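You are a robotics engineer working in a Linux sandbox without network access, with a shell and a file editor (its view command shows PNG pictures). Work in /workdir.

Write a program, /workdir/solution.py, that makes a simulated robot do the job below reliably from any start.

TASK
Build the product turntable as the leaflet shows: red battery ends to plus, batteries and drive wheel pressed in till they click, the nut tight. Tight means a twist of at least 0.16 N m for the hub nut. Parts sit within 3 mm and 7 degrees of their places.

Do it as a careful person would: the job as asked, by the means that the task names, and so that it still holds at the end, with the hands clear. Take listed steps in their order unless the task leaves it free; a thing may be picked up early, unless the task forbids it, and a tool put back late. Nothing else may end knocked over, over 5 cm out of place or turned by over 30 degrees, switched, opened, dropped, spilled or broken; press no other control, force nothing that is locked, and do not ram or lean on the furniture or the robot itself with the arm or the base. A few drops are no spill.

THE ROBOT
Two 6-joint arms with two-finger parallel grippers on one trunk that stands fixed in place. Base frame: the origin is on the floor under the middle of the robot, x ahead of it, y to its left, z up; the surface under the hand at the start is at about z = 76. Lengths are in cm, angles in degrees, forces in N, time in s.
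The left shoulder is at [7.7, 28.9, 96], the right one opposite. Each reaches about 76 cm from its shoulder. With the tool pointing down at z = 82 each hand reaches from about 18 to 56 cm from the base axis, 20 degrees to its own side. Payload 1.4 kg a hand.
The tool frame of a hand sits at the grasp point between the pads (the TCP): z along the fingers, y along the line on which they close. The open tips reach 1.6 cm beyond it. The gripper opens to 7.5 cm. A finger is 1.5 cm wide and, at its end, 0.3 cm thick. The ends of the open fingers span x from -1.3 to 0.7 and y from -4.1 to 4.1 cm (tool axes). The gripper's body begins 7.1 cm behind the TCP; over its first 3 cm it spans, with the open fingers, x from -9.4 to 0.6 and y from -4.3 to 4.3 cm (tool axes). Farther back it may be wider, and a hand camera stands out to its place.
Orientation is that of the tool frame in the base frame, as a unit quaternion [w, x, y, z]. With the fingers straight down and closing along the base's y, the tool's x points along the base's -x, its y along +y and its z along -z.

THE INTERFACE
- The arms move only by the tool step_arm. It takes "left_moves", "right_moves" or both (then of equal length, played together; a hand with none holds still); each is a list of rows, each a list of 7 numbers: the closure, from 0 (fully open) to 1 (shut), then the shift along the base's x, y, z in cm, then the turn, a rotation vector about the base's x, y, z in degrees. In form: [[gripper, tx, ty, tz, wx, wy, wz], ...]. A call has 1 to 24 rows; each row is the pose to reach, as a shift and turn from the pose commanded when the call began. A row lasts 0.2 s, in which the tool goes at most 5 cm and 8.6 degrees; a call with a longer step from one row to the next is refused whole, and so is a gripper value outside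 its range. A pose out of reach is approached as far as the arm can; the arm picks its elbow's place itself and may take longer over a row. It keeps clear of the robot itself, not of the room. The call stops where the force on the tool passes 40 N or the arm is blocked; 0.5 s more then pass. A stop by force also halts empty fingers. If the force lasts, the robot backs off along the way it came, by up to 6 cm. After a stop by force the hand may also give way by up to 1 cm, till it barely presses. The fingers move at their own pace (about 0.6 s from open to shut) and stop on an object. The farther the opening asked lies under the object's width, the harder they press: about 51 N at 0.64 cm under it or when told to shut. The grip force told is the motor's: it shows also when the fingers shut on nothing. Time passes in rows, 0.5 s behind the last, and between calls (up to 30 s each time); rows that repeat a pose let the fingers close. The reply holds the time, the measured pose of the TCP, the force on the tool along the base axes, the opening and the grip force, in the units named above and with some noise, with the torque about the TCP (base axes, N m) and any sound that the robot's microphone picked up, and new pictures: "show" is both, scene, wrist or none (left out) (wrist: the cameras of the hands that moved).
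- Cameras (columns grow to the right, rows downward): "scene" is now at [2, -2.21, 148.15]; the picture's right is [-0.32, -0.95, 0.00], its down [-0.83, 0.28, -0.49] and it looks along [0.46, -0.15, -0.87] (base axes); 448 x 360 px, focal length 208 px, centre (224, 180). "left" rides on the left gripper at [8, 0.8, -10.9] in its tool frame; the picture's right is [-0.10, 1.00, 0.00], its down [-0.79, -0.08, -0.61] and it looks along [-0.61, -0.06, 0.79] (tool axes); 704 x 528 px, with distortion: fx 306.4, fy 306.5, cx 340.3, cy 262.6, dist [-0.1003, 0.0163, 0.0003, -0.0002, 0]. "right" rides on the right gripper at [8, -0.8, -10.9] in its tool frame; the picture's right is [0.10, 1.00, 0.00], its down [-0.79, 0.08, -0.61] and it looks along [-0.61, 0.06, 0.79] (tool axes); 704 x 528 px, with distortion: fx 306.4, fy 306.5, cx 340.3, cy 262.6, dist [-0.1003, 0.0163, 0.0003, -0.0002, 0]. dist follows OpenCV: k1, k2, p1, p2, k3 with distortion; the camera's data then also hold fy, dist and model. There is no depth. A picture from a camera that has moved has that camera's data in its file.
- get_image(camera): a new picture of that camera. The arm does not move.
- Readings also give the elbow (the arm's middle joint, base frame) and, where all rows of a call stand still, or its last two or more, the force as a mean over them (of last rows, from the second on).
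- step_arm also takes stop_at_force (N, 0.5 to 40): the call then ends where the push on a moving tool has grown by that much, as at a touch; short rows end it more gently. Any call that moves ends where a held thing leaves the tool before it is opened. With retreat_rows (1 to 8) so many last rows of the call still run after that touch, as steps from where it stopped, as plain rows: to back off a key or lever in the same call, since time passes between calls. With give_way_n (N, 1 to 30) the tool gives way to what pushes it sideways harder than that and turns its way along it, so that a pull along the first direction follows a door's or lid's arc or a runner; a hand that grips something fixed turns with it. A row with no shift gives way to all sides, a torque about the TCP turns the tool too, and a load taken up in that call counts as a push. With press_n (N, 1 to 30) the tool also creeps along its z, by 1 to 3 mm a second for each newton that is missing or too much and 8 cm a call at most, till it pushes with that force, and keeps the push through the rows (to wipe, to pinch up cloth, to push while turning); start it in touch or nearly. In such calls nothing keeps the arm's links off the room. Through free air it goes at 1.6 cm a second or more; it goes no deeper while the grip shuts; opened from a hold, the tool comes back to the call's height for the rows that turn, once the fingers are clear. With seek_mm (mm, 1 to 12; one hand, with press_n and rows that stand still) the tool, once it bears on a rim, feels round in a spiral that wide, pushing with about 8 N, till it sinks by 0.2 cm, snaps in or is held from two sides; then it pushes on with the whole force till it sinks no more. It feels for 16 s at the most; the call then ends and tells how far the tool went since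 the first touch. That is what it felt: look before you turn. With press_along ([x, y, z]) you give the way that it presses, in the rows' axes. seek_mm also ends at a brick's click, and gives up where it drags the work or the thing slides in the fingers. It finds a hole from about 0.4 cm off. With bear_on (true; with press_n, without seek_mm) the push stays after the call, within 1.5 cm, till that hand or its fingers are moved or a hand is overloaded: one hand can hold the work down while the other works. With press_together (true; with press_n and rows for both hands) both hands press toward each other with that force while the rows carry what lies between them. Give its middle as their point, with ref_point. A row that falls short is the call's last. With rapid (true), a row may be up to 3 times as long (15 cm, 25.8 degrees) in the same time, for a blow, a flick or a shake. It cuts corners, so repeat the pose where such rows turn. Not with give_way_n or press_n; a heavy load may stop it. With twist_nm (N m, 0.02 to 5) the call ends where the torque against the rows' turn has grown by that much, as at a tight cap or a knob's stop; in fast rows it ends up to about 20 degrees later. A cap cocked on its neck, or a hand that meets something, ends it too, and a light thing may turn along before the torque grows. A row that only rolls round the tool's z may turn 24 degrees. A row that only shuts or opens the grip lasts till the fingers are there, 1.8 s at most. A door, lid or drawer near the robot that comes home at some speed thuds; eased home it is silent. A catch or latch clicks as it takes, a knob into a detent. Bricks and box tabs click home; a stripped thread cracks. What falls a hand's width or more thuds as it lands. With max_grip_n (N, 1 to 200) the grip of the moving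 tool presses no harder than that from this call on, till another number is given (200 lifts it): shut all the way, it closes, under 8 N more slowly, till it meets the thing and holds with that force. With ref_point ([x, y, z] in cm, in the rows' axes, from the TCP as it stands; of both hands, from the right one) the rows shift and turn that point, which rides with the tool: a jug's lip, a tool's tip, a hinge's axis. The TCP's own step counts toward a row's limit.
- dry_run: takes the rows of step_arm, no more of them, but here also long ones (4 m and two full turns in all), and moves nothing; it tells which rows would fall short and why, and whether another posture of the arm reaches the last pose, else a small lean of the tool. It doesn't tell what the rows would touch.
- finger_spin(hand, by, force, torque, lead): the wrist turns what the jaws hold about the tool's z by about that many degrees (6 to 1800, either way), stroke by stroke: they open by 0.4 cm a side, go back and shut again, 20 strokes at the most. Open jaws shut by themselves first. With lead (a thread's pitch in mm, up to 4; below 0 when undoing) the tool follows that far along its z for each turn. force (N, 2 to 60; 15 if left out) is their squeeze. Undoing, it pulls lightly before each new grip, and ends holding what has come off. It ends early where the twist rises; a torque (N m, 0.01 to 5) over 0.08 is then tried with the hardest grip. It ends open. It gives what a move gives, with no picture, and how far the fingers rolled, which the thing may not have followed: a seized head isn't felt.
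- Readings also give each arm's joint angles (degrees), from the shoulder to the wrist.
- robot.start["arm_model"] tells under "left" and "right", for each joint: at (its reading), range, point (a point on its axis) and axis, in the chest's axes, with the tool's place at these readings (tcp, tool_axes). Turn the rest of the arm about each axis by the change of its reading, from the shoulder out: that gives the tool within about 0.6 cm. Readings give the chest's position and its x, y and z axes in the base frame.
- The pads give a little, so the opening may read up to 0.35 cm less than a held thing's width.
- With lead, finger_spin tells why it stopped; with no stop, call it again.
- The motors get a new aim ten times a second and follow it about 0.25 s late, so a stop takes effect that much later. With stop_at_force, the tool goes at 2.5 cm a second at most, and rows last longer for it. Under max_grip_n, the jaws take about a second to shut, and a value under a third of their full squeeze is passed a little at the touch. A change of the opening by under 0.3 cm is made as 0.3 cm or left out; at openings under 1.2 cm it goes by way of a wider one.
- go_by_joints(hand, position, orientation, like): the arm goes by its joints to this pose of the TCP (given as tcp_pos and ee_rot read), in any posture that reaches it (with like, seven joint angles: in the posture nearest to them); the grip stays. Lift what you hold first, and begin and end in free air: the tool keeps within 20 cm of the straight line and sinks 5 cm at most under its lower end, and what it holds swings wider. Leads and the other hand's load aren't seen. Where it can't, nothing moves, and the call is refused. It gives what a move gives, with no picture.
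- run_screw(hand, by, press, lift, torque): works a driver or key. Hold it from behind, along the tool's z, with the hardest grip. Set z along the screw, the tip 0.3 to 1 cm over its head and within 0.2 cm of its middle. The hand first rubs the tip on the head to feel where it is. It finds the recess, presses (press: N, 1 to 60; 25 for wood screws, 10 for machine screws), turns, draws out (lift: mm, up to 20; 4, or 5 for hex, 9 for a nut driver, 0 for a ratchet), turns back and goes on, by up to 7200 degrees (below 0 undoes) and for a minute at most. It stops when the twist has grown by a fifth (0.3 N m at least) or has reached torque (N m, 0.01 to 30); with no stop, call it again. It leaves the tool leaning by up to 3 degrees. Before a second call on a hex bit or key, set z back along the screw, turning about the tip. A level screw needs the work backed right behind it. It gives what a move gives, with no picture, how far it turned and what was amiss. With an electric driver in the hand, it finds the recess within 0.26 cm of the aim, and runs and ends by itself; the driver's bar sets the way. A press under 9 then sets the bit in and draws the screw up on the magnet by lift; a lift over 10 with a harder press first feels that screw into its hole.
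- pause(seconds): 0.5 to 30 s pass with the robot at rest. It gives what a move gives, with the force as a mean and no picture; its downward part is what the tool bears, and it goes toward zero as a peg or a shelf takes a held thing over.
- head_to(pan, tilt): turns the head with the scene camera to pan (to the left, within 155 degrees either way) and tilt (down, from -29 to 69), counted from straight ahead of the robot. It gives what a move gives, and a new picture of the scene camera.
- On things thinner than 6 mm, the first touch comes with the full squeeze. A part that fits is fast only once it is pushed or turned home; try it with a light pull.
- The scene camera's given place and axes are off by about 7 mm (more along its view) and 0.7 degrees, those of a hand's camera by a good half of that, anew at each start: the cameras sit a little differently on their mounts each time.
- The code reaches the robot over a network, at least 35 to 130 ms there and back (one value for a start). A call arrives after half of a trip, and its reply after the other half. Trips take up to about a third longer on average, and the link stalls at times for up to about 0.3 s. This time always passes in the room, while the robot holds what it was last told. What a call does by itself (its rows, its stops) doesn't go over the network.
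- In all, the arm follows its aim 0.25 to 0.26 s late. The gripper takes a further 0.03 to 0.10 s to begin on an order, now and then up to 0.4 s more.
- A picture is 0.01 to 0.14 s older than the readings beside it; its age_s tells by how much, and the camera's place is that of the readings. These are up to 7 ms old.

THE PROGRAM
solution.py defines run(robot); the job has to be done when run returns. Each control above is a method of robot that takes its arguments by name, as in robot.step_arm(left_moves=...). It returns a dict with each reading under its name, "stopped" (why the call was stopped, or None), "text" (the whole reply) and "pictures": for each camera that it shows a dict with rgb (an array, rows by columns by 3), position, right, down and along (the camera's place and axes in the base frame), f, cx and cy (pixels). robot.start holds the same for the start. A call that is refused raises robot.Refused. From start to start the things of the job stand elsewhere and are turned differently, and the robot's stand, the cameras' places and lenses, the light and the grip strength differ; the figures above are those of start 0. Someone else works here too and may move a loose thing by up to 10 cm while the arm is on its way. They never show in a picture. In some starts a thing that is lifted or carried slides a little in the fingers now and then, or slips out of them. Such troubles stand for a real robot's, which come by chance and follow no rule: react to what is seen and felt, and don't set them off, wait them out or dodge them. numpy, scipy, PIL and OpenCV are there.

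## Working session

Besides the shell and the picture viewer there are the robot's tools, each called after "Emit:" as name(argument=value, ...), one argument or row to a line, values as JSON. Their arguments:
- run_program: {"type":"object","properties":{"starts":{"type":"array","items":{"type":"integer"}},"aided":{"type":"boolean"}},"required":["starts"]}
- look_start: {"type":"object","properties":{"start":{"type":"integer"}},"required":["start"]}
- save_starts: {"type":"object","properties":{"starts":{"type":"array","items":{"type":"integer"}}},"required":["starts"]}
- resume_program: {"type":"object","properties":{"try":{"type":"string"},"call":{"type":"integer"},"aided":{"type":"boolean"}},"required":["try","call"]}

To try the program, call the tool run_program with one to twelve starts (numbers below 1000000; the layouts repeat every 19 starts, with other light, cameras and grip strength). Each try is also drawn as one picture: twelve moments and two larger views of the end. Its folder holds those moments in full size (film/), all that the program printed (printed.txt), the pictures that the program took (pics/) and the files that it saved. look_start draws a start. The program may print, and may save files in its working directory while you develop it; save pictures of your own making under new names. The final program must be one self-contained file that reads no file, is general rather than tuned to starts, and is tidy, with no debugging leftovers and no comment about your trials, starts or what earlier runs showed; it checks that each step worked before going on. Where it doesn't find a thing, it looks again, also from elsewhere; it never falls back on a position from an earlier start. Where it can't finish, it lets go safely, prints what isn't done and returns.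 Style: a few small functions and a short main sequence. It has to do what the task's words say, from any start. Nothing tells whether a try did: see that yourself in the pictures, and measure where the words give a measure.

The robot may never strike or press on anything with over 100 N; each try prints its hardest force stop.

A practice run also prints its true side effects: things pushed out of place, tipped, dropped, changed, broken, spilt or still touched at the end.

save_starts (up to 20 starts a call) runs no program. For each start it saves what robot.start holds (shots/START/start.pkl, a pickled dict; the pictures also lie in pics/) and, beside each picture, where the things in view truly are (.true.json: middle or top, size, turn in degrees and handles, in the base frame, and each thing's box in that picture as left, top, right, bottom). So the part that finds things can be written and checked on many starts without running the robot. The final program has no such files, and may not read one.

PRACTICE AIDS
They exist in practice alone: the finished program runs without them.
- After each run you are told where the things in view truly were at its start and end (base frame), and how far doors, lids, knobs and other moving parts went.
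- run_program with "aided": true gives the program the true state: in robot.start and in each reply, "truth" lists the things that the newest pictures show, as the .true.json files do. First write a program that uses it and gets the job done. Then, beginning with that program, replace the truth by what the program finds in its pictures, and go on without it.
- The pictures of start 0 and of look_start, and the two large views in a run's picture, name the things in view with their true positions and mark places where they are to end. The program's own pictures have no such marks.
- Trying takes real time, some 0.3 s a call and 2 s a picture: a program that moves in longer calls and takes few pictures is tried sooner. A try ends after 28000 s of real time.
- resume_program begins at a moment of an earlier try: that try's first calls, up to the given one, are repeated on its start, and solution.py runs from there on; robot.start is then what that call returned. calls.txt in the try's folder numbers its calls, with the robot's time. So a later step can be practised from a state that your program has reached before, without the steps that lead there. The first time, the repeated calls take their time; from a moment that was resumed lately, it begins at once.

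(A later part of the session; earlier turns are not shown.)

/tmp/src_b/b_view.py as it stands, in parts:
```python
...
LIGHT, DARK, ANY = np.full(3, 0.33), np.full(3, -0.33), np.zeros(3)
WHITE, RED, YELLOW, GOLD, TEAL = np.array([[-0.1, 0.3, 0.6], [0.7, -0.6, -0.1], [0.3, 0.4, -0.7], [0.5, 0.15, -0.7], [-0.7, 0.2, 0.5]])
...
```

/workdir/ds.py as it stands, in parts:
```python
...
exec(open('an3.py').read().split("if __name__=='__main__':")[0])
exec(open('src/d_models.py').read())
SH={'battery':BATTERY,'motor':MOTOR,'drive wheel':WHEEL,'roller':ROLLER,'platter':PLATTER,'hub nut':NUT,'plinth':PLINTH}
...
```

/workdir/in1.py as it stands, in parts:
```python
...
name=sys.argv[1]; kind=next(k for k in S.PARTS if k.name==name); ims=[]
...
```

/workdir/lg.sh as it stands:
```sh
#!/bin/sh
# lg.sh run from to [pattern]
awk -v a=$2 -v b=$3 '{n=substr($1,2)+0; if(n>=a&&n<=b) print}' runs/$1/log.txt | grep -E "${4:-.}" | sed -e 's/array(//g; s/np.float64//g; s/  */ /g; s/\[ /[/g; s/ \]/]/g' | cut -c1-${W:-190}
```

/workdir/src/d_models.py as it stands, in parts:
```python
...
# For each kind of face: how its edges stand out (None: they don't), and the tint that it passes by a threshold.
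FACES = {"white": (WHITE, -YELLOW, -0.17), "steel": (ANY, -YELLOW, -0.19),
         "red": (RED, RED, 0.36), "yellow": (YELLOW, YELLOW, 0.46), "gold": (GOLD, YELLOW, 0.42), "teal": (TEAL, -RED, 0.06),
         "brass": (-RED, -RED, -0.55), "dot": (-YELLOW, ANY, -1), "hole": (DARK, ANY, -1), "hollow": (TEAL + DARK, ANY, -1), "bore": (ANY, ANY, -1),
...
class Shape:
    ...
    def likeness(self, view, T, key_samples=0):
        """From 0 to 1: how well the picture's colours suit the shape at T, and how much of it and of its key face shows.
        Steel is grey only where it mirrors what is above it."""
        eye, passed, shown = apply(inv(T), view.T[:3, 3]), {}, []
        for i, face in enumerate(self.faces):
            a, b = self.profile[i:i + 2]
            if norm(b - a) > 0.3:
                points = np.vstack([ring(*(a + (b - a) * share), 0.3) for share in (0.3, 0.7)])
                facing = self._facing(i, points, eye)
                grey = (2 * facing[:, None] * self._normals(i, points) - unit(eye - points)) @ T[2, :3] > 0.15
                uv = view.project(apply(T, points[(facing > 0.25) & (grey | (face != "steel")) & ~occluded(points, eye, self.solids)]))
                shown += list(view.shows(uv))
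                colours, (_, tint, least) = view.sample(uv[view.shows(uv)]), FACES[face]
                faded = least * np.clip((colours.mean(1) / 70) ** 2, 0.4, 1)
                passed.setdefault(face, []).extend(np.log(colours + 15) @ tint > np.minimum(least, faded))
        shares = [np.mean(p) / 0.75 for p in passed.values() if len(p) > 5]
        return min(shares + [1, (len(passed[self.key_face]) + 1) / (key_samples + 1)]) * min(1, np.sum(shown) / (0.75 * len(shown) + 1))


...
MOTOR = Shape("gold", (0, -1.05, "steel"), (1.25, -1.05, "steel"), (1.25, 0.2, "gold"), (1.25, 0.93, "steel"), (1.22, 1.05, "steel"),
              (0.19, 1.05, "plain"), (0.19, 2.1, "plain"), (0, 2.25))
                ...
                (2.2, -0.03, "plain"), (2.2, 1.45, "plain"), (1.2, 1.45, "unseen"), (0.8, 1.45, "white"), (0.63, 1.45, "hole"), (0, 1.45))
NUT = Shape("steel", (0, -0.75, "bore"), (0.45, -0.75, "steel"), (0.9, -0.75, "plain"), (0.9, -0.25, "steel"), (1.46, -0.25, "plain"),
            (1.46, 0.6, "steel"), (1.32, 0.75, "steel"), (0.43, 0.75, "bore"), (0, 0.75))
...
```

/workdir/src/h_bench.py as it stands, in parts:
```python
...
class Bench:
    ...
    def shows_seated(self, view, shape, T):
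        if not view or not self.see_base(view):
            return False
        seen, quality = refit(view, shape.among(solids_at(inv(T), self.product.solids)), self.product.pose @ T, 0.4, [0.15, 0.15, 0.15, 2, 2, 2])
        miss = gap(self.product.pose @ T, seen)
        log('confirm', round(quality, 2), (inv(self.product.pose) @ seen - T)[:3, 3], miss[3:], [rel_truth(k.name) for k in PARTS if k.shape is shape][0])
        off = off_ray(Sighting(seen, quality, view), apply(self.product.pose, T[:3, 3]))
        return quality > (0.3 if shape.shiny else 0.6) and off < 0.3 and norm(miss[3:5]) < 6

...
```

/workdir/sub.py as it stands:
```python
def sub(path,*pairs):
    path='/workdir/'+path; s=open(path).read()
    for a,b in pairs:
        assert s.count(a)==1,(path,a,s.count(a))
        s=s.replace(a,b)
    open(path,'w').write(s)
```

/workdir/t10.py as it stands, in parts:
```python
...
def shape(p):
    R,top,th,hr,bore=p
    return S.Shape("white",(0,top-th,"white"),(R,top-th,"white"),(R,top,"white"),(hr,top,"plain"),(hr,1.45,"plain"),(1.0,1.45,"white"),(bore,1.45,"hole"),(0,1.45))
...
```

```bash
cd /workdir && cat t78.py; cat t80.py; python3 t78.py 053_start177 400 425 'hub nut' 'turntable base' | cut -c1-260
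```

```text
from dv import *
import sys
d='runs/'+sys.argv[1]; a0,a1=map(int,sys.argv[2:4])
for i,(k,a,o) in enumerate(records(d)):
    if a0<=i<=a1:
        s='left' if 'left_moves' in a or a.get('camera')=='left' or a.get('hand')=='left' else 'right'
        print(i,k,s,len(a.get(s+'_moves',[])),np.round(a.get(s+'_moves',[[0]])[-1],2),o.get(s+'_tcp_pos'),o.get(s+'_ft_force'),o.get(s+'_width'),o.get('heard') or '',[(t['name'][:9],t['centre'],t['yaw'],t['tilt']) for t in o.get('truth') or [] if t['name'] in sys.argv[4:]])
import glob,re,collections
import numpy as np
C=collections.defaultdict(list); M=collections.defaultdict(list)
for d in sorted(glob.glob('runs/04[68]_*')+glob.glob('runs/05[23]_*')+glob.glob('runs/039_*')):
    st=None; peck=None
    for l in open(d+'/log.txt'):
        m=re.match(r'\[\d+\] STATE (\S+)',l)
        if m: st=m[1]; peck=None
        m=re.match(r'\[(\d+)\] confirm (\S+) .*\[\(array\(\[(.*?)\]\), (\d+)',l)
        if m and st in('8','nut','2'): C[st].append((float(m[2]),int(m[4]),d[5:],m[1]))
        m=re.match(r'\[\d+\] peck \d+ .* at \[(.*?)\] chance (\S+)',l)
        if m: peck=float(m[2])
        m=re.match(r'\[\d+\] miss \[(.*?)\]',l)
        if m and peck is not None: M[st,peck>.3].append(float(m[1].split()[2])); peck=None
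for k,v in C.items(): print(k,'ok',sorted(q for q,t,*_ in v if t<8),'bad',[x for x in v if x[1]>=8])
for k,v in sorted(M.items()): print(k,len(v),sorted(v)[:8],np.median(v))
400 step_arm left 1 [ 1.   -0.01  0.02  0.05 -0.01  0.1  -0.04] [45.11, -2.15, 87.29] [-3.2, 3.1, -0.9] 2.85  [('turntable', [45.4, -1.7, 80.7], -85.0, 0), ('hub nut', [45.2, -1.7, 85.7], -69.0, 2)]
401 step_arm left 2 [ 1.   -0.1  -0.01 -0.95 -0.02  0.06  0.06] [45.25, -2.15, 86.55] [-4.7, 3.6, -0.5] 2.85  [('turntable', [45.4, -1.7, 80.7], -85.0, 0), ('hub nut', [45.4, -1.7, 85.1], -69.0, 2)]
402 step_arm left 1 [ 1.    0.05 -0.24  0.57 -1.1  -0.7  -0.07] [45.28, -2.15, 86.34] [-3.6, 3.7, 0.7] 2.81  [('turntable', [45.4, -1.7, 80.7], -85.0, 0), ('hub nut', [45.4, -1.7, 84.8], -71.0, 0)]
403 step_arm left 2 [ 1.   -0.14  0.06 -0.97  0.76  0.17 -0.18] [45.27, -2.25, 86.37] [5.2, -5.6, 5.3] 2.81  [('turntable', [45.4, -1.7, 80.7], -85.0, 0), ('hub nut', [45.4, -1.7, 84.8], -71.0, 0)]
404 step_arm left 2 [ 1.   -0.11  0.14 -1.23  0.38  0.8   0.11] [45.25, -2.22, 86.25] [0.5, 0.1, 5.1] 2.81  [('turntable', [45.4, -1.7, 80.7], -85.0, 0), ('hub nut', [45.4, -1.7, 84.8], -71.0, 0)]
405 step_arm left 1 [ 1.   -0.01  0.02 -0.52 -0.21  0.2   0.1 ] [45.28, -2.23, 86.22] [1.8, -3.6, 8.3] 2.81  [('turntable', [45.4, -1.7, 80.7], -85.0, 0), ('hub nut', [45.4, -1.7, 84.8], -71.0, 0)]
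406 get_image left 0 [0] None None None  [('turntable', [45.4, -1.7, 80.7], -85.0, 0), ('hub nut', [45.4, -1.7, 84.8], -71.0, 0)]
407 step_arm left 6 [ 1.    0.22 -0.28  3.98 -1.26 -1.51  0.32] [45.02, -2.22, 86.51] [3.3, -2.2, -5.6] 2.81  [('turntable', [45.2, -1.7, 80.8], -84.0, 0), ('hub nut', [45.2, -1.7, 84.8], -73.0, 0)]
408 step_arm left 2 [ 1.    0.03 -0.35 -0.99  1.52  0.99 -0.23] [44.96, -2.41, 86.45] [-6.7, 6.1, -2.9] 2.81  [('turntable', [45.2, -1.7, 80.8], -84.0, 1), ('hub nut', [45.2, -1.8, 84.9], -73.0, 1)]
409 get_image left 0 [0] None None None  [('turntable', [45.2, -1.7, 80.8], -84.0, 1), ('hub nut', [45.2, -1.8, 84.9], -73.0, 1)]
410 step_arm left 1 [ 1.   -0.45 -0.25  0.23  0.84  0.05  0.21] [44.85, -2.47, 86.5] [-7.5, 10.0, -5.2] 2.81  [('turntable', [45.2, -1.7, 80.9], -84.0, 1), ('hub nut', [45.2, -1.8, 84.9], -73.0, 1)]
411 step_arm left 3 [ 1.    0.19 -0.2   1.45 -1.19 -1.22 -0.54] [44.95, -2.58, 86.67] [4.8, -2.5, -2.5] 2.81  [('turntable', [45.2, -1.8, 80.9], -84.0, 1), ('hub nut', [45.2, -1.8, 84.9], -73.0, 1)]
412 step_arm left 1 [ 1.    0.03 -0.07  0.28 -0.12 -0.31 -0.19] [44.88, -2.47, 86.62] [-6.6, 6.8, -9.1] 2.81  [('turntable', [45.2, -1.8, 80.9], -84.0, 1), ('hub nut', [45.2, -1.9, 84.9], -73.0, 1)]
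413 step_arm left 1 [ 1.    0.24 -0.28  0.32 -0.66 -0.84 -0.05] [44.92, -2.53, 86.67] [-4.0, 5.5, -9.0] 2.81  [('turntable', [45.2, -1.8, 80.9], -84.0, 1), ('hub nut', [45.2, -1.9, 84.9], -74.0, 2)]
414 step_arm left 20 [ 1.   12.34 28.29 -9.97 -2.04  1.68 45.42] [57.99, 24.7, 80.06] [3.8, -0.1, 0.7] 2.77  [('turntable', [51.6, 8.3, 80.9], -74.0, 2), ('hub nut', [58.0, 24.5, 78.8], -30.0, 3)]
415 step_arm left 2 [ 1.    0.44  0.08  0.74  0.6  -1.48 -0.55] [57.97, 24.78, 79.63] [3.2, -0.2, -0.9] 2.77  [('turntable', [51.6, 8.3, 80.9], -74.0, 2), ('hub nut', [58.0, 24.6, 78.2], -30.0, 3)]
416 step_arm left 3 [ 1.   -0.27 -0.12 -1.38  0.09  0.95 -0.15] [57.92, 24.69, 79.22] [4.4, -0.8, 3.8] 2.77  [('turntable', [51.7, 8.3, 80.9], -74.0, 2), ('hub nut', [58.0, 24.6, 78.0], -30.0, 3)]
417 step_arm left 1 [ 1.    0.07 -0.01 -0.63 -0.59  0.05  0.16] [57.92, 24.76, 79.15] [-2.3, 0.8, 3.7] 2.77  [('turntable', [51.7, 8.3, 80.9], -74.0, 2), ('hub nut', [58.0, 24.6, 78.0], -30.0, 3)]
418 step_arm left 1 [ 1.   -0.13  0.07 -0.6   0.37  0.2  -0.08] [57.91, 24.84, 79.16] [-0.6, -0.5, 4.8] 2.77  [('turntable', [51.7, 8.3, 80.9], -74.0, 2), ('hub nut', [58.0, 24.6, 78.0], -30.0, 3)]
419 step_arm left 3 [ 1.    0.02 -0.07  1.73 -0.2  -0.38  0.19] [57.92, 24.77, 79.28] [-2.5, -0.2, 1.6] 2.77  [('turntable', [51.7, 8.3, 80.9], -74.0, 2), ('hub nut', [58.0, 24.6, 78.0], -30.0, 3)]
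420 step_arm left 2 [ 0.53  0.    0.    0.   -0.    0.   -0.  ] [58.07, 24.73, 79.33] [1.6, -0.2, 0.3] 3.57  [('turntable', [51.7, 8.3, 80.9], -74.0, 2), ('hub nut', [58.1, 24.6, 77.5], -30.0, 0)]
421 step_arm left 7 [ 0.53  0.32 -0.07  4.05 -0.28 -1.33 -0.  ] [57.9, 24.78, 81.79] [-1.8, 0.4, -1.4] 3.57  [('turntable', [51.7, 8.3, 80.9], -74.0, 2), ('hub nut', [58.1, 24.6, 77.5], -30.0, 0)]
422 step_arm left 21 [  0.53 -31.26  20.06  14.7   -5.53   2.43 103.63] [27.04, 44.74, 97.72] [3.3, 1.4, 0.2] 3.57  [('turntable', [51.7, 8.3, 80.9], -74.0, 2), ('hub nut', [58.1, 24.6, 77.5], -30.0, 0)]
423 step_arm right 19 [  0.    15.92  41.82  -6.18   2.57 -10.15  36.29] [41.23, -3.74, 92.17] [-3.6, -3.0, 0.2] 7.49  [('turntable', [51.7, 8.3, 80.9], -74.0, 2), ('hub nut', [58.1, 24.6, 77.5], -30.0, 0)]
424 get_image right 0 [0] None None None  [('turntable', [51.7, 8.3, 80.9], -74.0, 2), ('hub nut', [58.1, 24.6, 77.5], -30.0, 0)]
425 step_arm right 18 [  0.   -16.3  -41.77   6.26  -2.79  11.13 -35.61] [25.71, -45.48, 98.12] [4.2, -1.8, 0.7] 7.49  [('turntable', [51.7, 8.3, 80.9], -74.0, 2), ('hub nut', [58.1, 24.6, 77.5], -30.0, 0)]
```

```bash
cd /workdir && python3 nutset.py 053_start188 053_start177 && cat dv.py | head -70
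```

```text
053_start188 [(421, 35), (428, 39), (429, 39), (431, 39), (445, 43), (456, 90), (457, 90), (459, 90), (461, 90), (462, 90), (464, 90), (466, 90), (468, 90), (470, 90), (474, 90), (476, 90), (490, 180), (492, 180), (494, 180), (501, 180), (503, 180), (506, 180), (510, 180), (518, 177), (531, 90), (533, 90), (535, 90), (537, 90), (551, 90), (553, 90), (561, 90), (563, 90), (589, 90), (612, 90), (650, 90), (676, 90), (714, 90), (737, 90), (740, 90), (777, 90), (793, 90), (801, 90), (817, 90), (825, 90), (833, 90), (837, 90), (841, 90), (843, 90)]
053_start177 [(448, 180), (451, 180), (453, 180), (461, 180), (463, 180), (465, 180), (467, 180), (484, 180), (486, 180), (488, 180), (490, 180), (508, 180), (510, 180), (512, 180), (514, 180), (526, 180), (528, 180), (531, 180), (533, 180), (544, 180), (546, 180), (549, 180), (551, 180), (625, 180), (627, 180), (629, 180), (631, 180), (642, 180), (657, 90), (659, 90), (663, 90), (665, 90), (677, 90), (679, 90), (687, 90), (689, 90), (691, 90), (700, 90), (702, 90), (704, 90), (706, 90)]
"""dev vision helpers"""
from rp import *
def view_of(S,o,side,gains=1.0): return S.View(with_rgb(o)['pictures'][side],gains)
def draw(S,view,T,edges,sc=4,half=60,centre=None,col=(255,0,255),im=None):
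    uv,n,seen=S.in_picture(view,T,edges); c=np.rint(view.project(T[:3,3]) if centre is None else centre).astype(int)
    if im is None:
        M=np.array([[sc,0,-(c[0]-half)*sc],[0,sc,-(c[1]-half)*sc]],float)
        im=cv2.warpAffine(view.rgb[...,::-1].copy(),M,(int(2*half*sc),)*2,flags=cv2.INTER_CUBIC)
    for p,s in zip(uv,seen):
        if s: cv2.circle(im,tuple(np.rint((p-c+half)*sc).astype(int)),1,col,-1)
    return im
def tile(ims,cols,out='v/a.png'):
    ims=list(ims)
    while len(ims)%cols: ims.append(ims[0]*0)
    cv2.imwrite(out,np.vstack([np.hstack(ims[i:i+cols]) for i in range(0,len(ims),cols)]))
def run_views(S,d,state):
    """calibrated hand views of a recorded run"""
    rec=records(d); b=S.load_state(None,state); views=[]; truth=None
    for i,(k,a,o) in enumerate(rec):
        if 'left_tcp_pos' in o:
            for arm in b.arms: arm.note(o)
        if k=='get_image' and a['camera']!='scene':
            arm=b.arms[a['camera']=='right']; v=view_of(S,o,arm.side,arm.gains)
            v.q,v.width,v.arm,v.gains=arm.q,arm.width,arm,arm.gains; arm.place_view(v); v.i=i; v.tool=arm.pose; v.truth=o.get('truth',[]); views.append(v)
    return b,views
def truth_of(v,name): return [np.array(t['centre']) for t in v.truth if t['name']==name]
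```

View /workdir/v/a.png

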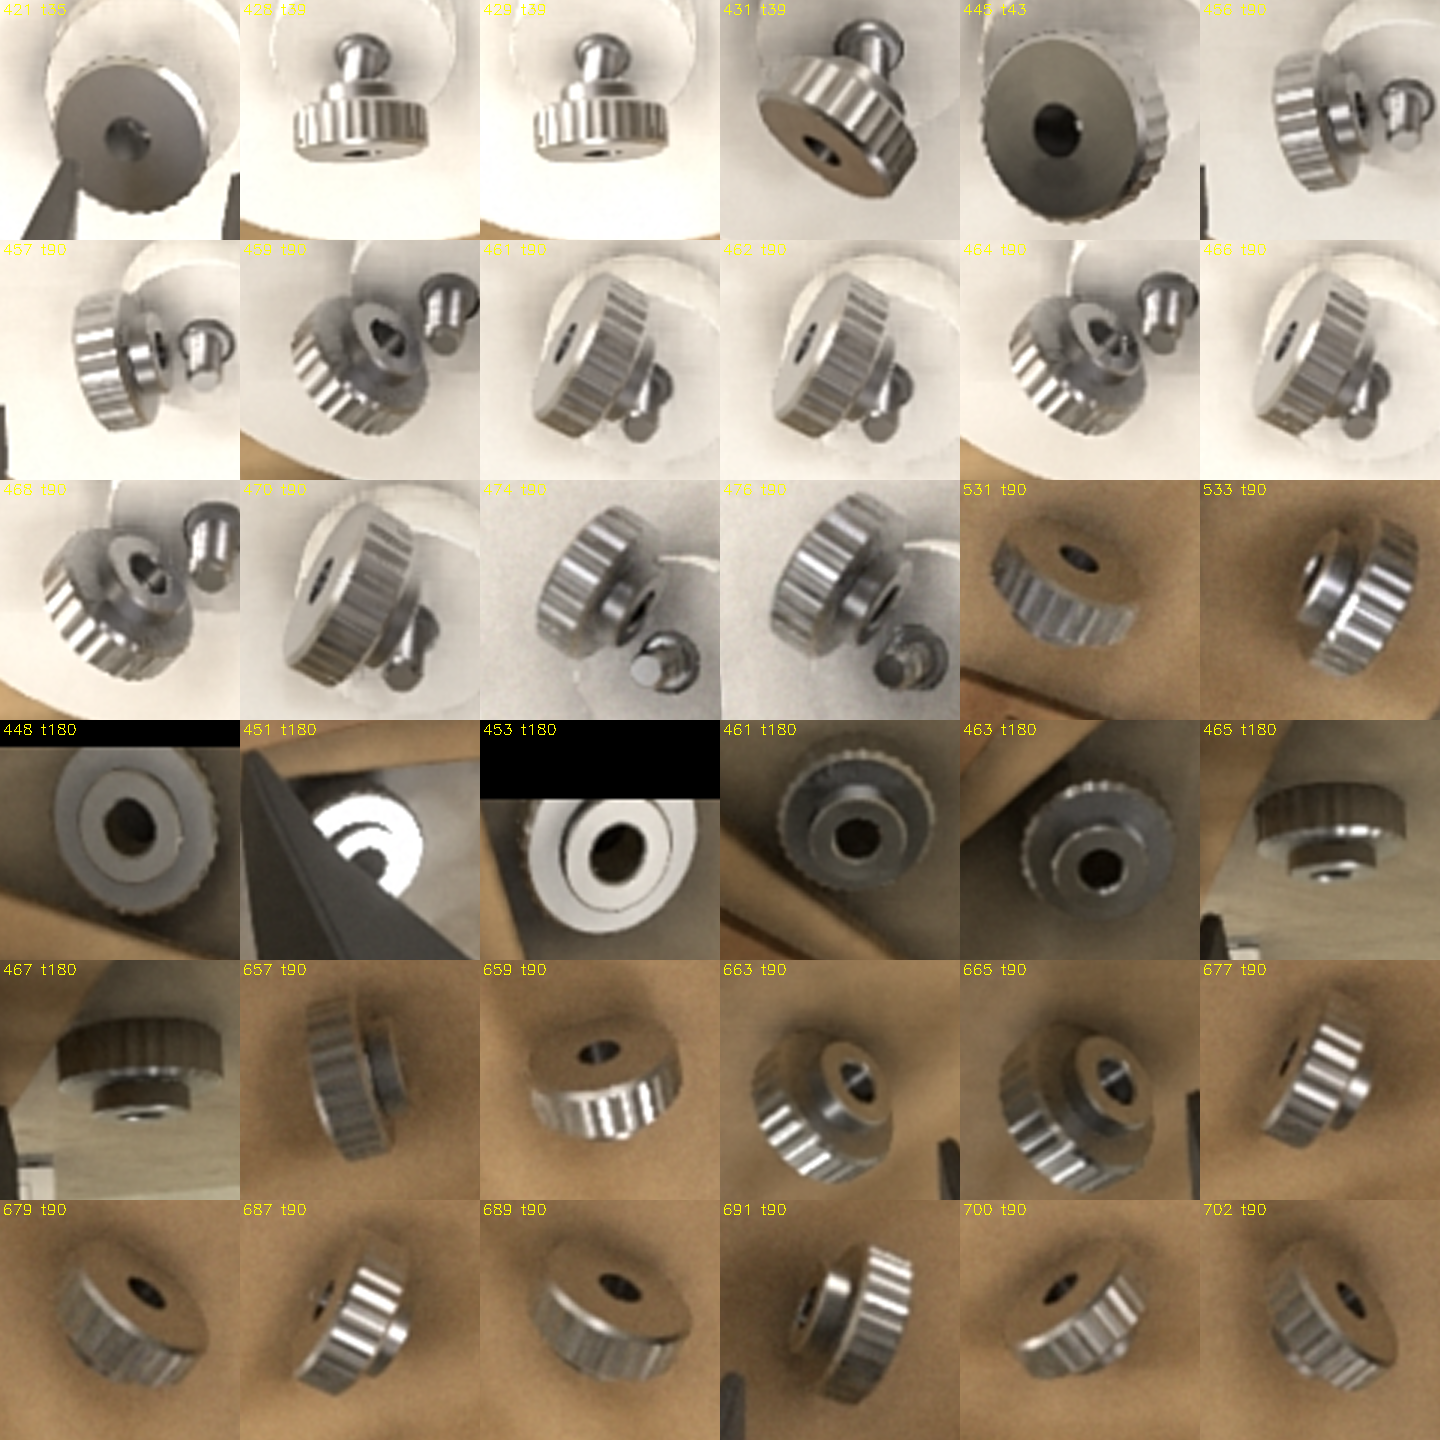

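```bash
cd /workdir && cp -r src old/src_053 && python3 - <<'E'
from sub import sub
sub('src/d_models.py',
('''"steel": (ANY, -YELLOW, -0.19),
''','''"steel": (ANY, -YELLOW, -0.19), "knurled steel": (ANY, -YELLOW, -0.19),
'''),
('''        for i, face in enumerate(self.faces):
            a, b = self.profile[i:i + 2]
''','''        for i, face in enumerate(name.split()[-1] for name in self.faces):
            a, b = self.profile[i:i + 2]
'''),
('''(1.46, -0.25, "plain"),''','''(1.46, -0.25, "knurled steel"),'''))
sub('src/h_bench.py',
('''        return quality > (0.3 if shape.shiny else 0.6) and''','''        return quality > {MOTOR: 0.3, NUT: 0.48}.get(shape, 0.6) and'''))
E
(CALLS=460,570 N=12 DRAW=3 python3 in1.py 'hub nut' 053_start188; cp v/a.png v/b.png) & (sleep 20; CALLS=650,720 N=12 python3 in1.py 'hub nut' 053_start177); wait
```

```text
053_start188 [468, 470] true 90 was 150 0.47 now 90 0.68 z 84.84>84.60 [(89, 0.66), (88, 0.45)]  
053_start188 [490, 492] true 180 was 172 0.48 now 94 0.38 z 85.16>85.84 [(6, 0.5), (93, 0.38)] *** 
053_start188 [501, 503] true 180 was 178 0.67 now 180 0.72 z 83.33>82.75 [(5, 0.62), (1, 0.83)]  
053_start188 [531, 533] true 90 was 146 0.37 now 88 0.61 z 78.85>78.37 [(90, 0.64), (89, 0.56)]  
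053_start188 [551, 553] true 90 was 176 0.3 now 90 0.64 z 77.95>78.20 [(89, 0.5), (88, 0.39)]  
053_start188 [561, 563] true 90 was 9 0.3 now 90 0.56 z 78.00>78.16 [(87, 0.54), (85, 0.44)]  
053_start177 [657, 659] true 90 was 27 0.4 now 88 0.58 z 78.55>78.35 [(88, 0.5), (90, 0.6)]  
053_start177 [677, 679] true 90 was 148 0.34 now 89 0.45 z 78.19>78.24 [(88, np.float64(0.36)), (89, 0.46)]  
053_start177 [687, 689] true 90 was 151 0.36 now 88 0.56 z 78.79>78.57 [(90, 0.41), (91, 0.51)]  
053_start177 [700, 702] true 90 was 150 0.38 now 89 0.61 z 78.58>78.22 [(86, 0.44), (90, 0.49)]  
```

```bash
cd /workdir && (N=1 python3 in1.py 'hub nut' '048_*' '052_*' > o1.txt 2>&1 &  N=1 python3 in1.py 'hub nut' '053_*' '046_*' > o2.txt 2>&1; wait); cut -c1-150 o1.txt o2.txt; CALLS=485,495 R=1 DRAW=3 python3 in1.py 'hub nut' 053_start188; W=200 ./lg.sh 053_start188 474 530 | grep -v -E 'settled|sink'
```

```text
048_start152 [384, 386] true 0 was 1 0.75 now 1 0.75 z 77.54>77.56 [(2, 0.91), (3, 0.63)]  
048_start153 [341, 343] true 0 was 6 0.65 now 6 0.65 z 77.90>78.03 [(3, 0.63), (3, 0.78)]  
048_start154 [320, 322] true 31 was 31 0.69 now 30 0.69 z 77.19>77.20 [(30, 0.77), (34, 0.81)]  
048_start155 [456, 458] true 0 was 3 0.7 now 3 0.69 z 77.12>77.10 [(3, 0.71), (2, 0.75)]  
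048_start156 [483, 485] true 0 was 2 0.77 now 1 0.77 z 77.50>77.55 [(2, 0.77), (2, 0.78)]  
048_start157 [467, 469] true 0 was 1 0.68 now 1 0.68 z 77.70>77.70 [(0, 0.81), (5, 0.59)]  
048_start158 [375, 377] true 0 was 1 0.86 now 1 0.85 z 77.60>77.61 [(1, 0.85), (2, 0.86)]  
048_start159 [336, 338] true 0 was 2 0.75 now 2 0.75 z 77.71>77.69 [(3, 0.74), (3, 0.77)]  
048_start160 [485, 487] true 0 was 2 0.78 now 2 0.78 z 77.86>77.87 [(2, 0.74), (2, 0.82)]  
048_start161 [381, 383] true 0 was 4 0.76 now 4 0.77 z 77.83>77.86 [(3, 0.75), (3, 0.8)]  
048_start162 [783, 785] true 10 was 10 0.55 now 10 0.54 z 77.24>77.18 [(6, 0.57), (5, 0.48)]  
048_start163 [409, 411] true 9 was 8 0.88 now 8 0.88 z 77.13>77.13 [(7, 0.91), (7, 0.89)]  
052_start164 [354, 356] true 0 was 3 0.64 now 3 0.63 z 76.60>76.49 [(6, 0.72), (2, 0.72)]  
052_start165 [379, 381] true 0 was 1 0.75 now 0 0.75 z 77.64>77.69 [(1, 0.84), (3, 0.7)]  
052_start166 [355, 357] true 0 was 3 0.63 now 3 0.63 z 77.51>77.52 [(3, 0.74), (3, 0.59)]  
052_start167 [374, 376] true 0 was 2 0.8 now 2 0.80 z 77.59>77.59 [(2, 0.74), (2, 0.86)]  
052_start168 [365, 367, 369] true 0 was 2 0.86 now 1 0.87 z 77.78>77.82 [(1, 0.88)]  
052_start170 [350, 352] true 40 was 41 0.76 now 40 0.76 z 77.08>77.07 [(39, 0.76), (88, 0.45)]  
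052_start172 [363, 365] true 0 was 2 0.73 now 2 0.73 z 77.93>77.99 [(3, 0.68), (1, 0.8)]  
052_start174 [451, 453] true 0 was 1 0.7 now 1 0.70 z 77.33>77.28 [(2, 0.69), (1, 0.72)]  
052_start175 [452, 454] true 0 was 1 0.79 now 0 0.78 z 77.85>77.86 [(1, 0.84), (1, 0.74)]  
052_start181 [569, 571] true 10 was 13 0.77 now 13 0.77 z 77.11>77.10 [(11, 0.84), (29, 0.72)]  
052_start200 [457, 459] true 10 was 12 0.67 now 12 0.66 z 77.16>77.15 [(10, 0.76), (6, 0.68)]  
046_start125 [444, 446] true 9 was 9 0.78 now 9 0.78 z 77.23>77.24 [(9, 0.83), (7, 0.77)]  
046_start126 [383, 385] true 0 was 2 0.61 now 12 0.62 z 76.73>76.56 [(5, 0.74), (4, 0.63)] *** 
046_start127 [346, 348] true 0 was 1 0.73 now 0 0.72 z 77.67>77.67 [(1, 0.81), (3, 0.68)]  
046_start128 [319, 322] true 0 was 5 0.99 now 5 0.99 z 77.41>77.08 [(3, 0.99), (3, 0.6)]  
046_start129 [369, 371] true 0 was 5 0.64 now 1 0.68 z 77.71>77.68 [(1, 0.65), (3, 0.73)]  
046_start130 [405, 407] true 0 was 1 0.7 now 1 0.70 z 77.66>77.67 [(1, 0.72), (3, 0.73)]  
046_start131 [377, 379] true 0 was 2 0.77 now 2 0.79 z 77.82>77.87 [(2, 0.79), (4, 0.84)]  
046_start134 [357, 359] true 0 was 3 0.69 now 2 0.69 z 78.33>78.46 [(0, 0.7), (3, 0.73)]  
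046_start137 [459, 461] true 0 was 1 0.79 now 1 0.79 z 77.68>77.70 [(0, 0.81), (1, 0.79)]  
046_start138 [457, 459] true 0 was 2 0.75 now 1 0.75 z 77.66>77.69 [(1, 0.77), (5, 0.72)]  
046_start143 [564, 566] true 10 was 9 0.68 now 9 0.68 z 77.27>77.27 [(8, 0.74), (31, 0.8)]  
053_start171 [375, 377] true 0 was 1 0.72 now 1 0.71 z 77.57>77.59 [(2, 0.81), (2, 0.65)]  
053_start173 [382, 384] true 31 was 32 0.73 now 32 0.73 z 77.16>77.17 [(32, 0.66), (34, 0.91)]  
053_start176 [380, 382] true 0 was 1 0.73 now 0 0.73 z 77.67>77.69 [(0, 0.77), (1, 0.71)]  
053_start177 [378, 380] true 0 was 2 0.75 now 2 0.75 z 77.50>77.51 [(2, 0.8), (3, 0.72)]  
053_start178 [335, 338] true 0 was 2 0.61 now 2 0.60 z 77.73>77.84 [(3, 0.56), (2, 0.65)]  
053_start179 [435, 437] true 0 was 2 0.83 now 2 0.83 z 77.97>77.98 [(2, 0.81), (1, 0.84)]  
053_start180 [378, 380] true 0 was 3 0.75 now 4 0.75 z 77.70>77.72 [(3, 0.74), (4, 0.78)]  
053_start182 [431, 433] true 9 was 8 0.87 now 7 0.87 z 77.21>77.22 [(8, 0.87), (6, 0.89)]  
053_start188 [403, 405] true 0 was 1 0.67 now 1 0.69 z 77.81>77.87 [(2, 0.69), (1, 0.73)]  
053_start194 [406, 408, 410] true None was 143 0.34 now 85 0.31 z 77.32>77.94 [(85, 0.27), (173, 0.36), (90, 0.33)]  
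053_start207 [409, 411] true 0 was 2 0.73 now 2 0.73 z 77.71>77.70 [(3, 0.74), (3, 0.77)]  
053_start219 [564, 566] true 10 was 9 0.59 now 9 0.59 z 77.19>77.20 [(7, 0.57), (5, 0.68)]  
053_start188 [490, 492] true 180 was 172 0.48 now 94 0.38 z 85.16>85.84 [(6, 0.5), (93, 0.38)] *** [(8, np.float64(4.7)), (168, np.float64(4.9)), (96, np.float64(5.1)), (82, np.float64(4.5))]
[474] see_part 0.44 [-0.15 -0.24 -0.08] 0.8
[476] see_part 0.48 [-0.1 -0.04 0.11] 0.4
[481] at part [0.02 0.07 -0. -0.13 -0.06 0.07] [1.4 0.3 0.8]
[482] width 1.48 2.95
[482] PRINT Trying again: the hub nut isn't held as it should be.
[488] base 0.83 [-0.23 -0.22 -0.12 -0.33 0.53 0.35]
[490] inspect hub nut [([53.8 , -10.21, 84.16]), [0.13, 0.07, 0.99]), 0.53), ([55.37, -9.81, 83.9]), [0.07, 0.01, 1.]), 0.3), ([49.89, -7.5 , 84.87]), [-0.47, 0.33, 0.82]), 0.45), ([52.92, -9.59, 85.0
[492] inspect hub nut [([51.4 , -8.69, 84.51]), [-0.36, -0.41, 0.84]), 0.3), ([51.52, -8.05, 84.04]), [0.39, -0.38, 0.84]), 0.34), ([51.27, -8.94, 84.8]), [-0.54, -0.05, 0.84]), 0.33)]
[492] readings [(172, (5.1)), (7, (4.0)), (33, (3.8)), (149, (4.1))]
[492] fused [52.77 -9.57 85.16] [0.07 -0.12 -0.99] 0.48 []
[492] plan hub nut to 131 right grip 19 take 2.0 end 4.2 total 20.7 direct inf [42.01 15.12 78.26] [0. 1. 0.]
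[494] see_part 0.24 [-0.66 1.11 0.2] 3.9
[494] PRINT Trying again: the hub nut isn't where it was.
[499] base 0.83 [0.01 0.05 0.1 0.14 -0.03 0.01]
[501] inspect hub nut [([53.49, -9.94, 85.24]), [-0.6 , 0.02, 0.8]), 0.49), ([53.6 , -10.24, 84.6]), [-0.01, 0.08, -1.]), 0.48)]
[503] inspect hub nut [([54.61, -11.19, 84.22]), [-0.07, 0.03, -1.]), 0.57), ([50.74, -9.08, 85.32]), [-0.52, 0.02, 0.85]), 0.34), ([51.06, -8.6 , 84.73]), [-0.55, 0. , 0.83]), 0.37)]
[503] readings [(37, (4.3)), (133, (6.2)), (175, (7.7)), (11, (7.0))]
[503] fused [55.08 -10.57 83.33] [-0.03 0.02 -1.] 0.67 [([54.9, -10.2, 82.4], 60.0, 180)]
[503] plan hub nut to 131 right grip 19 take 4.9 end 4.2 total 25.1 direct inf [42.01 15.12 78.26] [0. 1. 0.]
[506] see_part 0.69 [0.5 0.11 -0.47] 1.4
[510] see_part 0.73 [-0.09 0.5 -0.28] 1.1
[515] at part [-0.17 -0.08 0.07 -0.04 -0.14 0.22] [-10. 1.5 1.1]
[516] width 2.75 2.95
[518] hold 0.84 [-0.01 -0.01 0.04 -0. -0. 0.] [0. 0.01 1.69]
```

View /workdir/v/a.png

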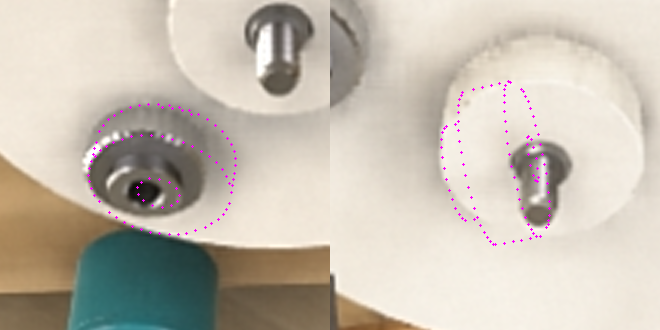

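```bash
cd /workdir && W=200 ./lg.sh 053_start188 400 432 | grep -v -E 'settled|sink'; python3 t78.py 053_start188 412 424 'hub nut' | cut -c1-220;  W=200 ./lg.sh 053_start188 516 535 | grep -v -E 'settled'; python3 t78.py 053_start188 515 526 'hub nut' | cut -c1-220
```

```text
[400] base 0.86 [0.37 0.14 0.05 0.23 -0.02 0.07]
[400] confirm 0.87 [-0.01 0. -0.01] [-0.01 -0.13 0.] [([0. , 0. , 4.9]), 0)]
[400] STATE 8 call 400 cpu 184 wall 1385
[403] inspect hub nut [([38.81, -0.26, 77.45]), [-0.02, 0.06, 1.]), 0.7), ([38.79, -0.21, 77.54]), [-0.01, 0.05, 1.]), 0.7)]
[405] inspect hub nut [([39.08, 0.21, 77.46]), [-0.03, -0.02, 1.]), 0.74), ([38.77, -0.4 , 77.79]), [0.03, -0.01, -1.]), 0.26), ([39.06, 0.2 , 77.5]), [-0.03, -0.02, 1.]), 0.74)]
[405] readings [(3, (8.5)), (173, (6.0)), (3, (8.5)), (174, (6.0))]
[405] fused [38.8 0.08 77.81] [-0.01 0.01 1.] 0.67 [([38.3, 0.1, 77.5], 112.0, 0)]
[405] plan hub nut to 0 right grip 7 take 0.3 end 0.4 total 0.7 direct 0.7 [51.25 -6.96 84.91] [-0.01 -0.02 1.]
[409] see_part 0.75 [0.1 0.17 -0.26] 0.0
[412] see_part 0.77 [-0.06 -0.01 -0.28] 0.0
[416] at part [0.03 0.14 -0.2 -0.29 -0.04 0.01] [-0.7 -1.3 2.5]
[417] width 2.79 2.95
[419] hold 0.61 [-0.3 0. 0.59 -0. -0. 0.] [0.29 0. 1.05]
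[421] hold 0.25 [-0.88 -0.83 -0.39 -3.07 3.81 -1.17] [1.1 -0.83 1.55]
[421] PRINT Trying again: the hub nut has shifted in the fingers.
[422] >> step_arm stopped in row 1 (right hand): the held thing left the tool; the commanded pose is now the measured one stopped in row 1 (right hand): the held thing left the tool; the commanded pos
[428] base 0.73 [0.09 -0.07 -0.03 -0.81 -0.67 0.]
[429] base 0.77 [0. -0. 0.01 0.02 -0.04 0.]
[429] confirm 0.37 [-0.07 0.05 0.04] [-0.08 -0.14 0.02] [([-0.3, 0.4, 8.2]), 39)]
[429] STATE nut call 429 cpu 191 wall 1443
[429] stroke right 14 16
[431] base 0.78 [0.1 0.04 -0.09 0.4 -0.51 -0.01]
412 get_image right 0 [0] None None None  [('hub nut', [38.3, 0.1, 77.5], 112.0, 0)]
413 step_arm right 3 [ 0.45 -0.38 -0.46 -1.65 -1.44  1.01  0.01] [38.09, 0.18, 79.95] [-3.4, -3.3, 1.4] 4.12  [('hub nut', [38.3, 0.1, 77.5], 112.0, 0)]
414 step_arm right 1 [ 0.45 -0.08  0.    0.66  0.15 -0.09  0.07] [37.87, 0.03, 79.85] [-0.3, 0.7, -0.7] 4.12  [('hub nut', [38.3, 0.1, 77.5], 112.0, 0)]
415 step_arm right 5 [ 0.45  0.24 -0.5  -2.72 -0.38  0.75 -0.05] [38.14, -0.17, 78.4] [-0.2, 1.9, 3.7] 4.1  [('hub nut', [38.3, 0.1, 77.5], 112.0, 0)]
416 step_arm right 1 [ 0.45 -0.09  0.23  0.07  0.19 -0.15 -0.08] [38.09, -0.13, 78.42] [-0.7, -1.3, 2.5] 4.1  [('hub nut', [38.3, 0.1, 77.5], 112.0, 0)]
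417 step_arm right 2 [ 1.  0.  0.  0.  0.  0. -0.] [38.2, 0.04, 78.38] [-1.2, -1.3, 1.9] 2.79  [('hub nut', [38.3, 0.1, 77.6], 114.0, 0)]
418 step_arm right 10 [ 1.    0.51  0.53  5.78  1.47 -1.25 -0.04] [38.16, -0.0, 82.11] [-0.9, -1.3, -2.9] 2.79  [('hub nut', [38.3, 0.1, 81.1], 115.0, 1)]
419 get_image right 0 [0] None None None  [('hub nut', [38.3, 0.1, 81.1], 115.0, 1)]
420 step_arm right 9 [  1.    11.87  -7.27   5.94   0.7    2.08 -16.46] [50.37, -6.99, 89.51] [-8.5, -4.7, -1.8] 2.88  [('hub nut', [50.6, -6.8, 85.8], 104.0, 20)]
421 get_image right 0 [0] None None None  [('hub nut', [50.9, -6.5, 85.0], 109.0, 35)]
422 step_arm right 11 [  1.   -12.69   6.62 -10.08  -2.5   -0.95  16.4 ] [50.38, -6.99, 89.56] [-0.7, 0.0, -0.3] 0.0  [('hub nut', [50.9, -6.5, 85.0], 111.0, 39)]
423 step_arm right 1 [ 1.  0.  0.  0.  0. -0.  0.] [50.38, -6.99, 89.55] [-0.2, -0.6, 0.9] 0.0  [('hub nut', [50.9, -6.5, 85.0], 111.0, 39)]
424 step_arm right 2 [ 0.53  0.    0.    0.    0.   -0.    0.  ] [50.37, -6.98, 89.55] [1.7, 0.6, 1.9] 3.49  [('hub nut', [50.9, -6.5, 85.0], 111.0, 39)]
[516] width 2.75 2.95
[518] hold 0.84 [-0.01 -0.01 0.04 -0. -0. 0.] [0. 0.01 1.69]
[521] sink 1.0 [-0.33 -0.36 0.48] [-2.6 -2.9 1.]
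[522] sink 0.5 [-0.24 -0.07 0.41] [-0.8 -0.1 1.3]
[523] sink 0.0 [0.14 0.1 0.34] [-3.9 -4.4 3.]
[524] sink -0.5 [0.2 0.33 0.36] [0.9 -0.9 3.4]
[531] inspect hub nut [([41.82, 15.63, 78.58]), [-0.37, -0.34, 0.86]), (0.37)), ([41.89, 15.4 , 78.29]), [-0.4 , -0.4 , 0.82]), (0.35))]
[533] inspect hub nut [([42.1 , 15.31, 78.03]), [0.01, 0.01, -1.]), (0.31)), ([41.64, 14.82, 78.53]), [-0.4 , 0.45, 0.79]), 0.39), ([41.5 , 14.94, 77.8]), [0.4 , -0.32, 0.86]), (0.31))]
[533] readings [(28, (4.0)), (147, (5.2)), (33, (4.1)), (147, (4.3))]
[533] fused [41.71 15.51 78.85] [0.39 0.41 -0.83] 0.37 [([41.5, 15.1, 78.2], 180.0, 90)]
[533] plan hub nut to 101 left grip 19 take 2.3 end 6.2 total 24.0 direct inf [40.81 -12.48 78.26] [-0. -1. 0.]
[535] see_part 0.3 [0.06 -0. -0.01] 0.0
515 step_arm right 1 [ 0.45  0.21  0.01  0.45  0.02 -0.26  0.04] [55.05, -11.18, 83.43] [-10.0, 1.5, 1.1] 4.19  [('hub nut', [54.9, -10.2, 82.4], 60.0, 180)]
516 step_arm right 2 [ 1.  0.  0.  0.  0. -0.  0.] [55.14, -11.19, 83.49] [-5.4, -0.3, 0.8] 2.75  [('hub nut', [54.9, -10.2, 82.5], 56.0, 178)]
517 step_arm right 9 [ 1.    0.36 -0.25  5.29 -0.27 -1.92 -0.11] [54.97, -11.19, 86.77] [0.3, -0.5, -2.1] 2.75  [('hub nut', [54.7, -10.2, 85.6], 56.0, 177)]
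518 get_image right 0 [0] None None None  [('hub nut', [54.7, -10.2, 85.6], 56.0, 177)]
519 step_arm right 24 [   1.    -12.1    19.62    1.85  -12.54 -111.21  107.03] [43.14, 8.22, 89.14] [5.6, 3.1, 0.1] 2.75  [('hub nut', [43.3, 9.1, 88.0], 156.0, 93)]
520 step_arm right 11 [  1.    -2.49   5.07 -11.16  -5.05 -27.41  27.44] [40.68, 13.51, 79.71] [-2.8, -3.7, 1.6] 2.75  [('hub nut', [40.9, 14.4, 78.8], -179.0, 90)]
521 step_arm right 1 [ 1.    0.4   0.26 -0.03  0.93  0.   -0.3 ] [40.72, 13.43, 79.21] [-2.6, -2.9, 1.0] 2.75  [('hub nut', [40.9, 14.3, 78.3], -178.0, 91)]
522 step_arm right 1 [ 1.   -0.12 -0.13 -0.67 -0.39 -0.11  0.14] [40.81, 13.72, 79.13] [-0.8, -0.1, 1.3] 2.75  [('hub nut', [41.0, 14.6, 78.2], -180.0, 90)]
523 step_arm right 1 [ 1.    0.11 -0.17 -0.55 -0.1   0.03 -0.28] [41.19, 13.9, 79.05] [-3.9, -4.4, 3.0] 2.75  [('hub nut', [41.3, 14.9, 78.2], 178.0, 89)]
524 step_arm right 2 [ 1.   -0.25 -0.03 -0.66 -0.28  0.07  0.22] [41.26, 14.13, 79.06] [0.9, -0.9, 3.4] 2.75  [('hub nut', [41.4, 15.1, 78.2], 176.0, 89)]
525 step_arm right 3 [ 1.    0.36  0.65  1.78  1.65 -0.71  0.01] [41.27, 14.17, 79.15] [0.1, -0.7, 0.4] 2.75  [('hub nut', [41.4, 15.1, 78.2], 176.0, 89)]
526 step_arm right 2 [ 0.53  0.    0.    0.   -0.    0.    0.  ] [41.27, 14.17, 79.14] [-0.2, -0.3, -0.4] 3.55  [('hub nut', [41.5, 15.1, 78.2], 180.0, 90)]
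```

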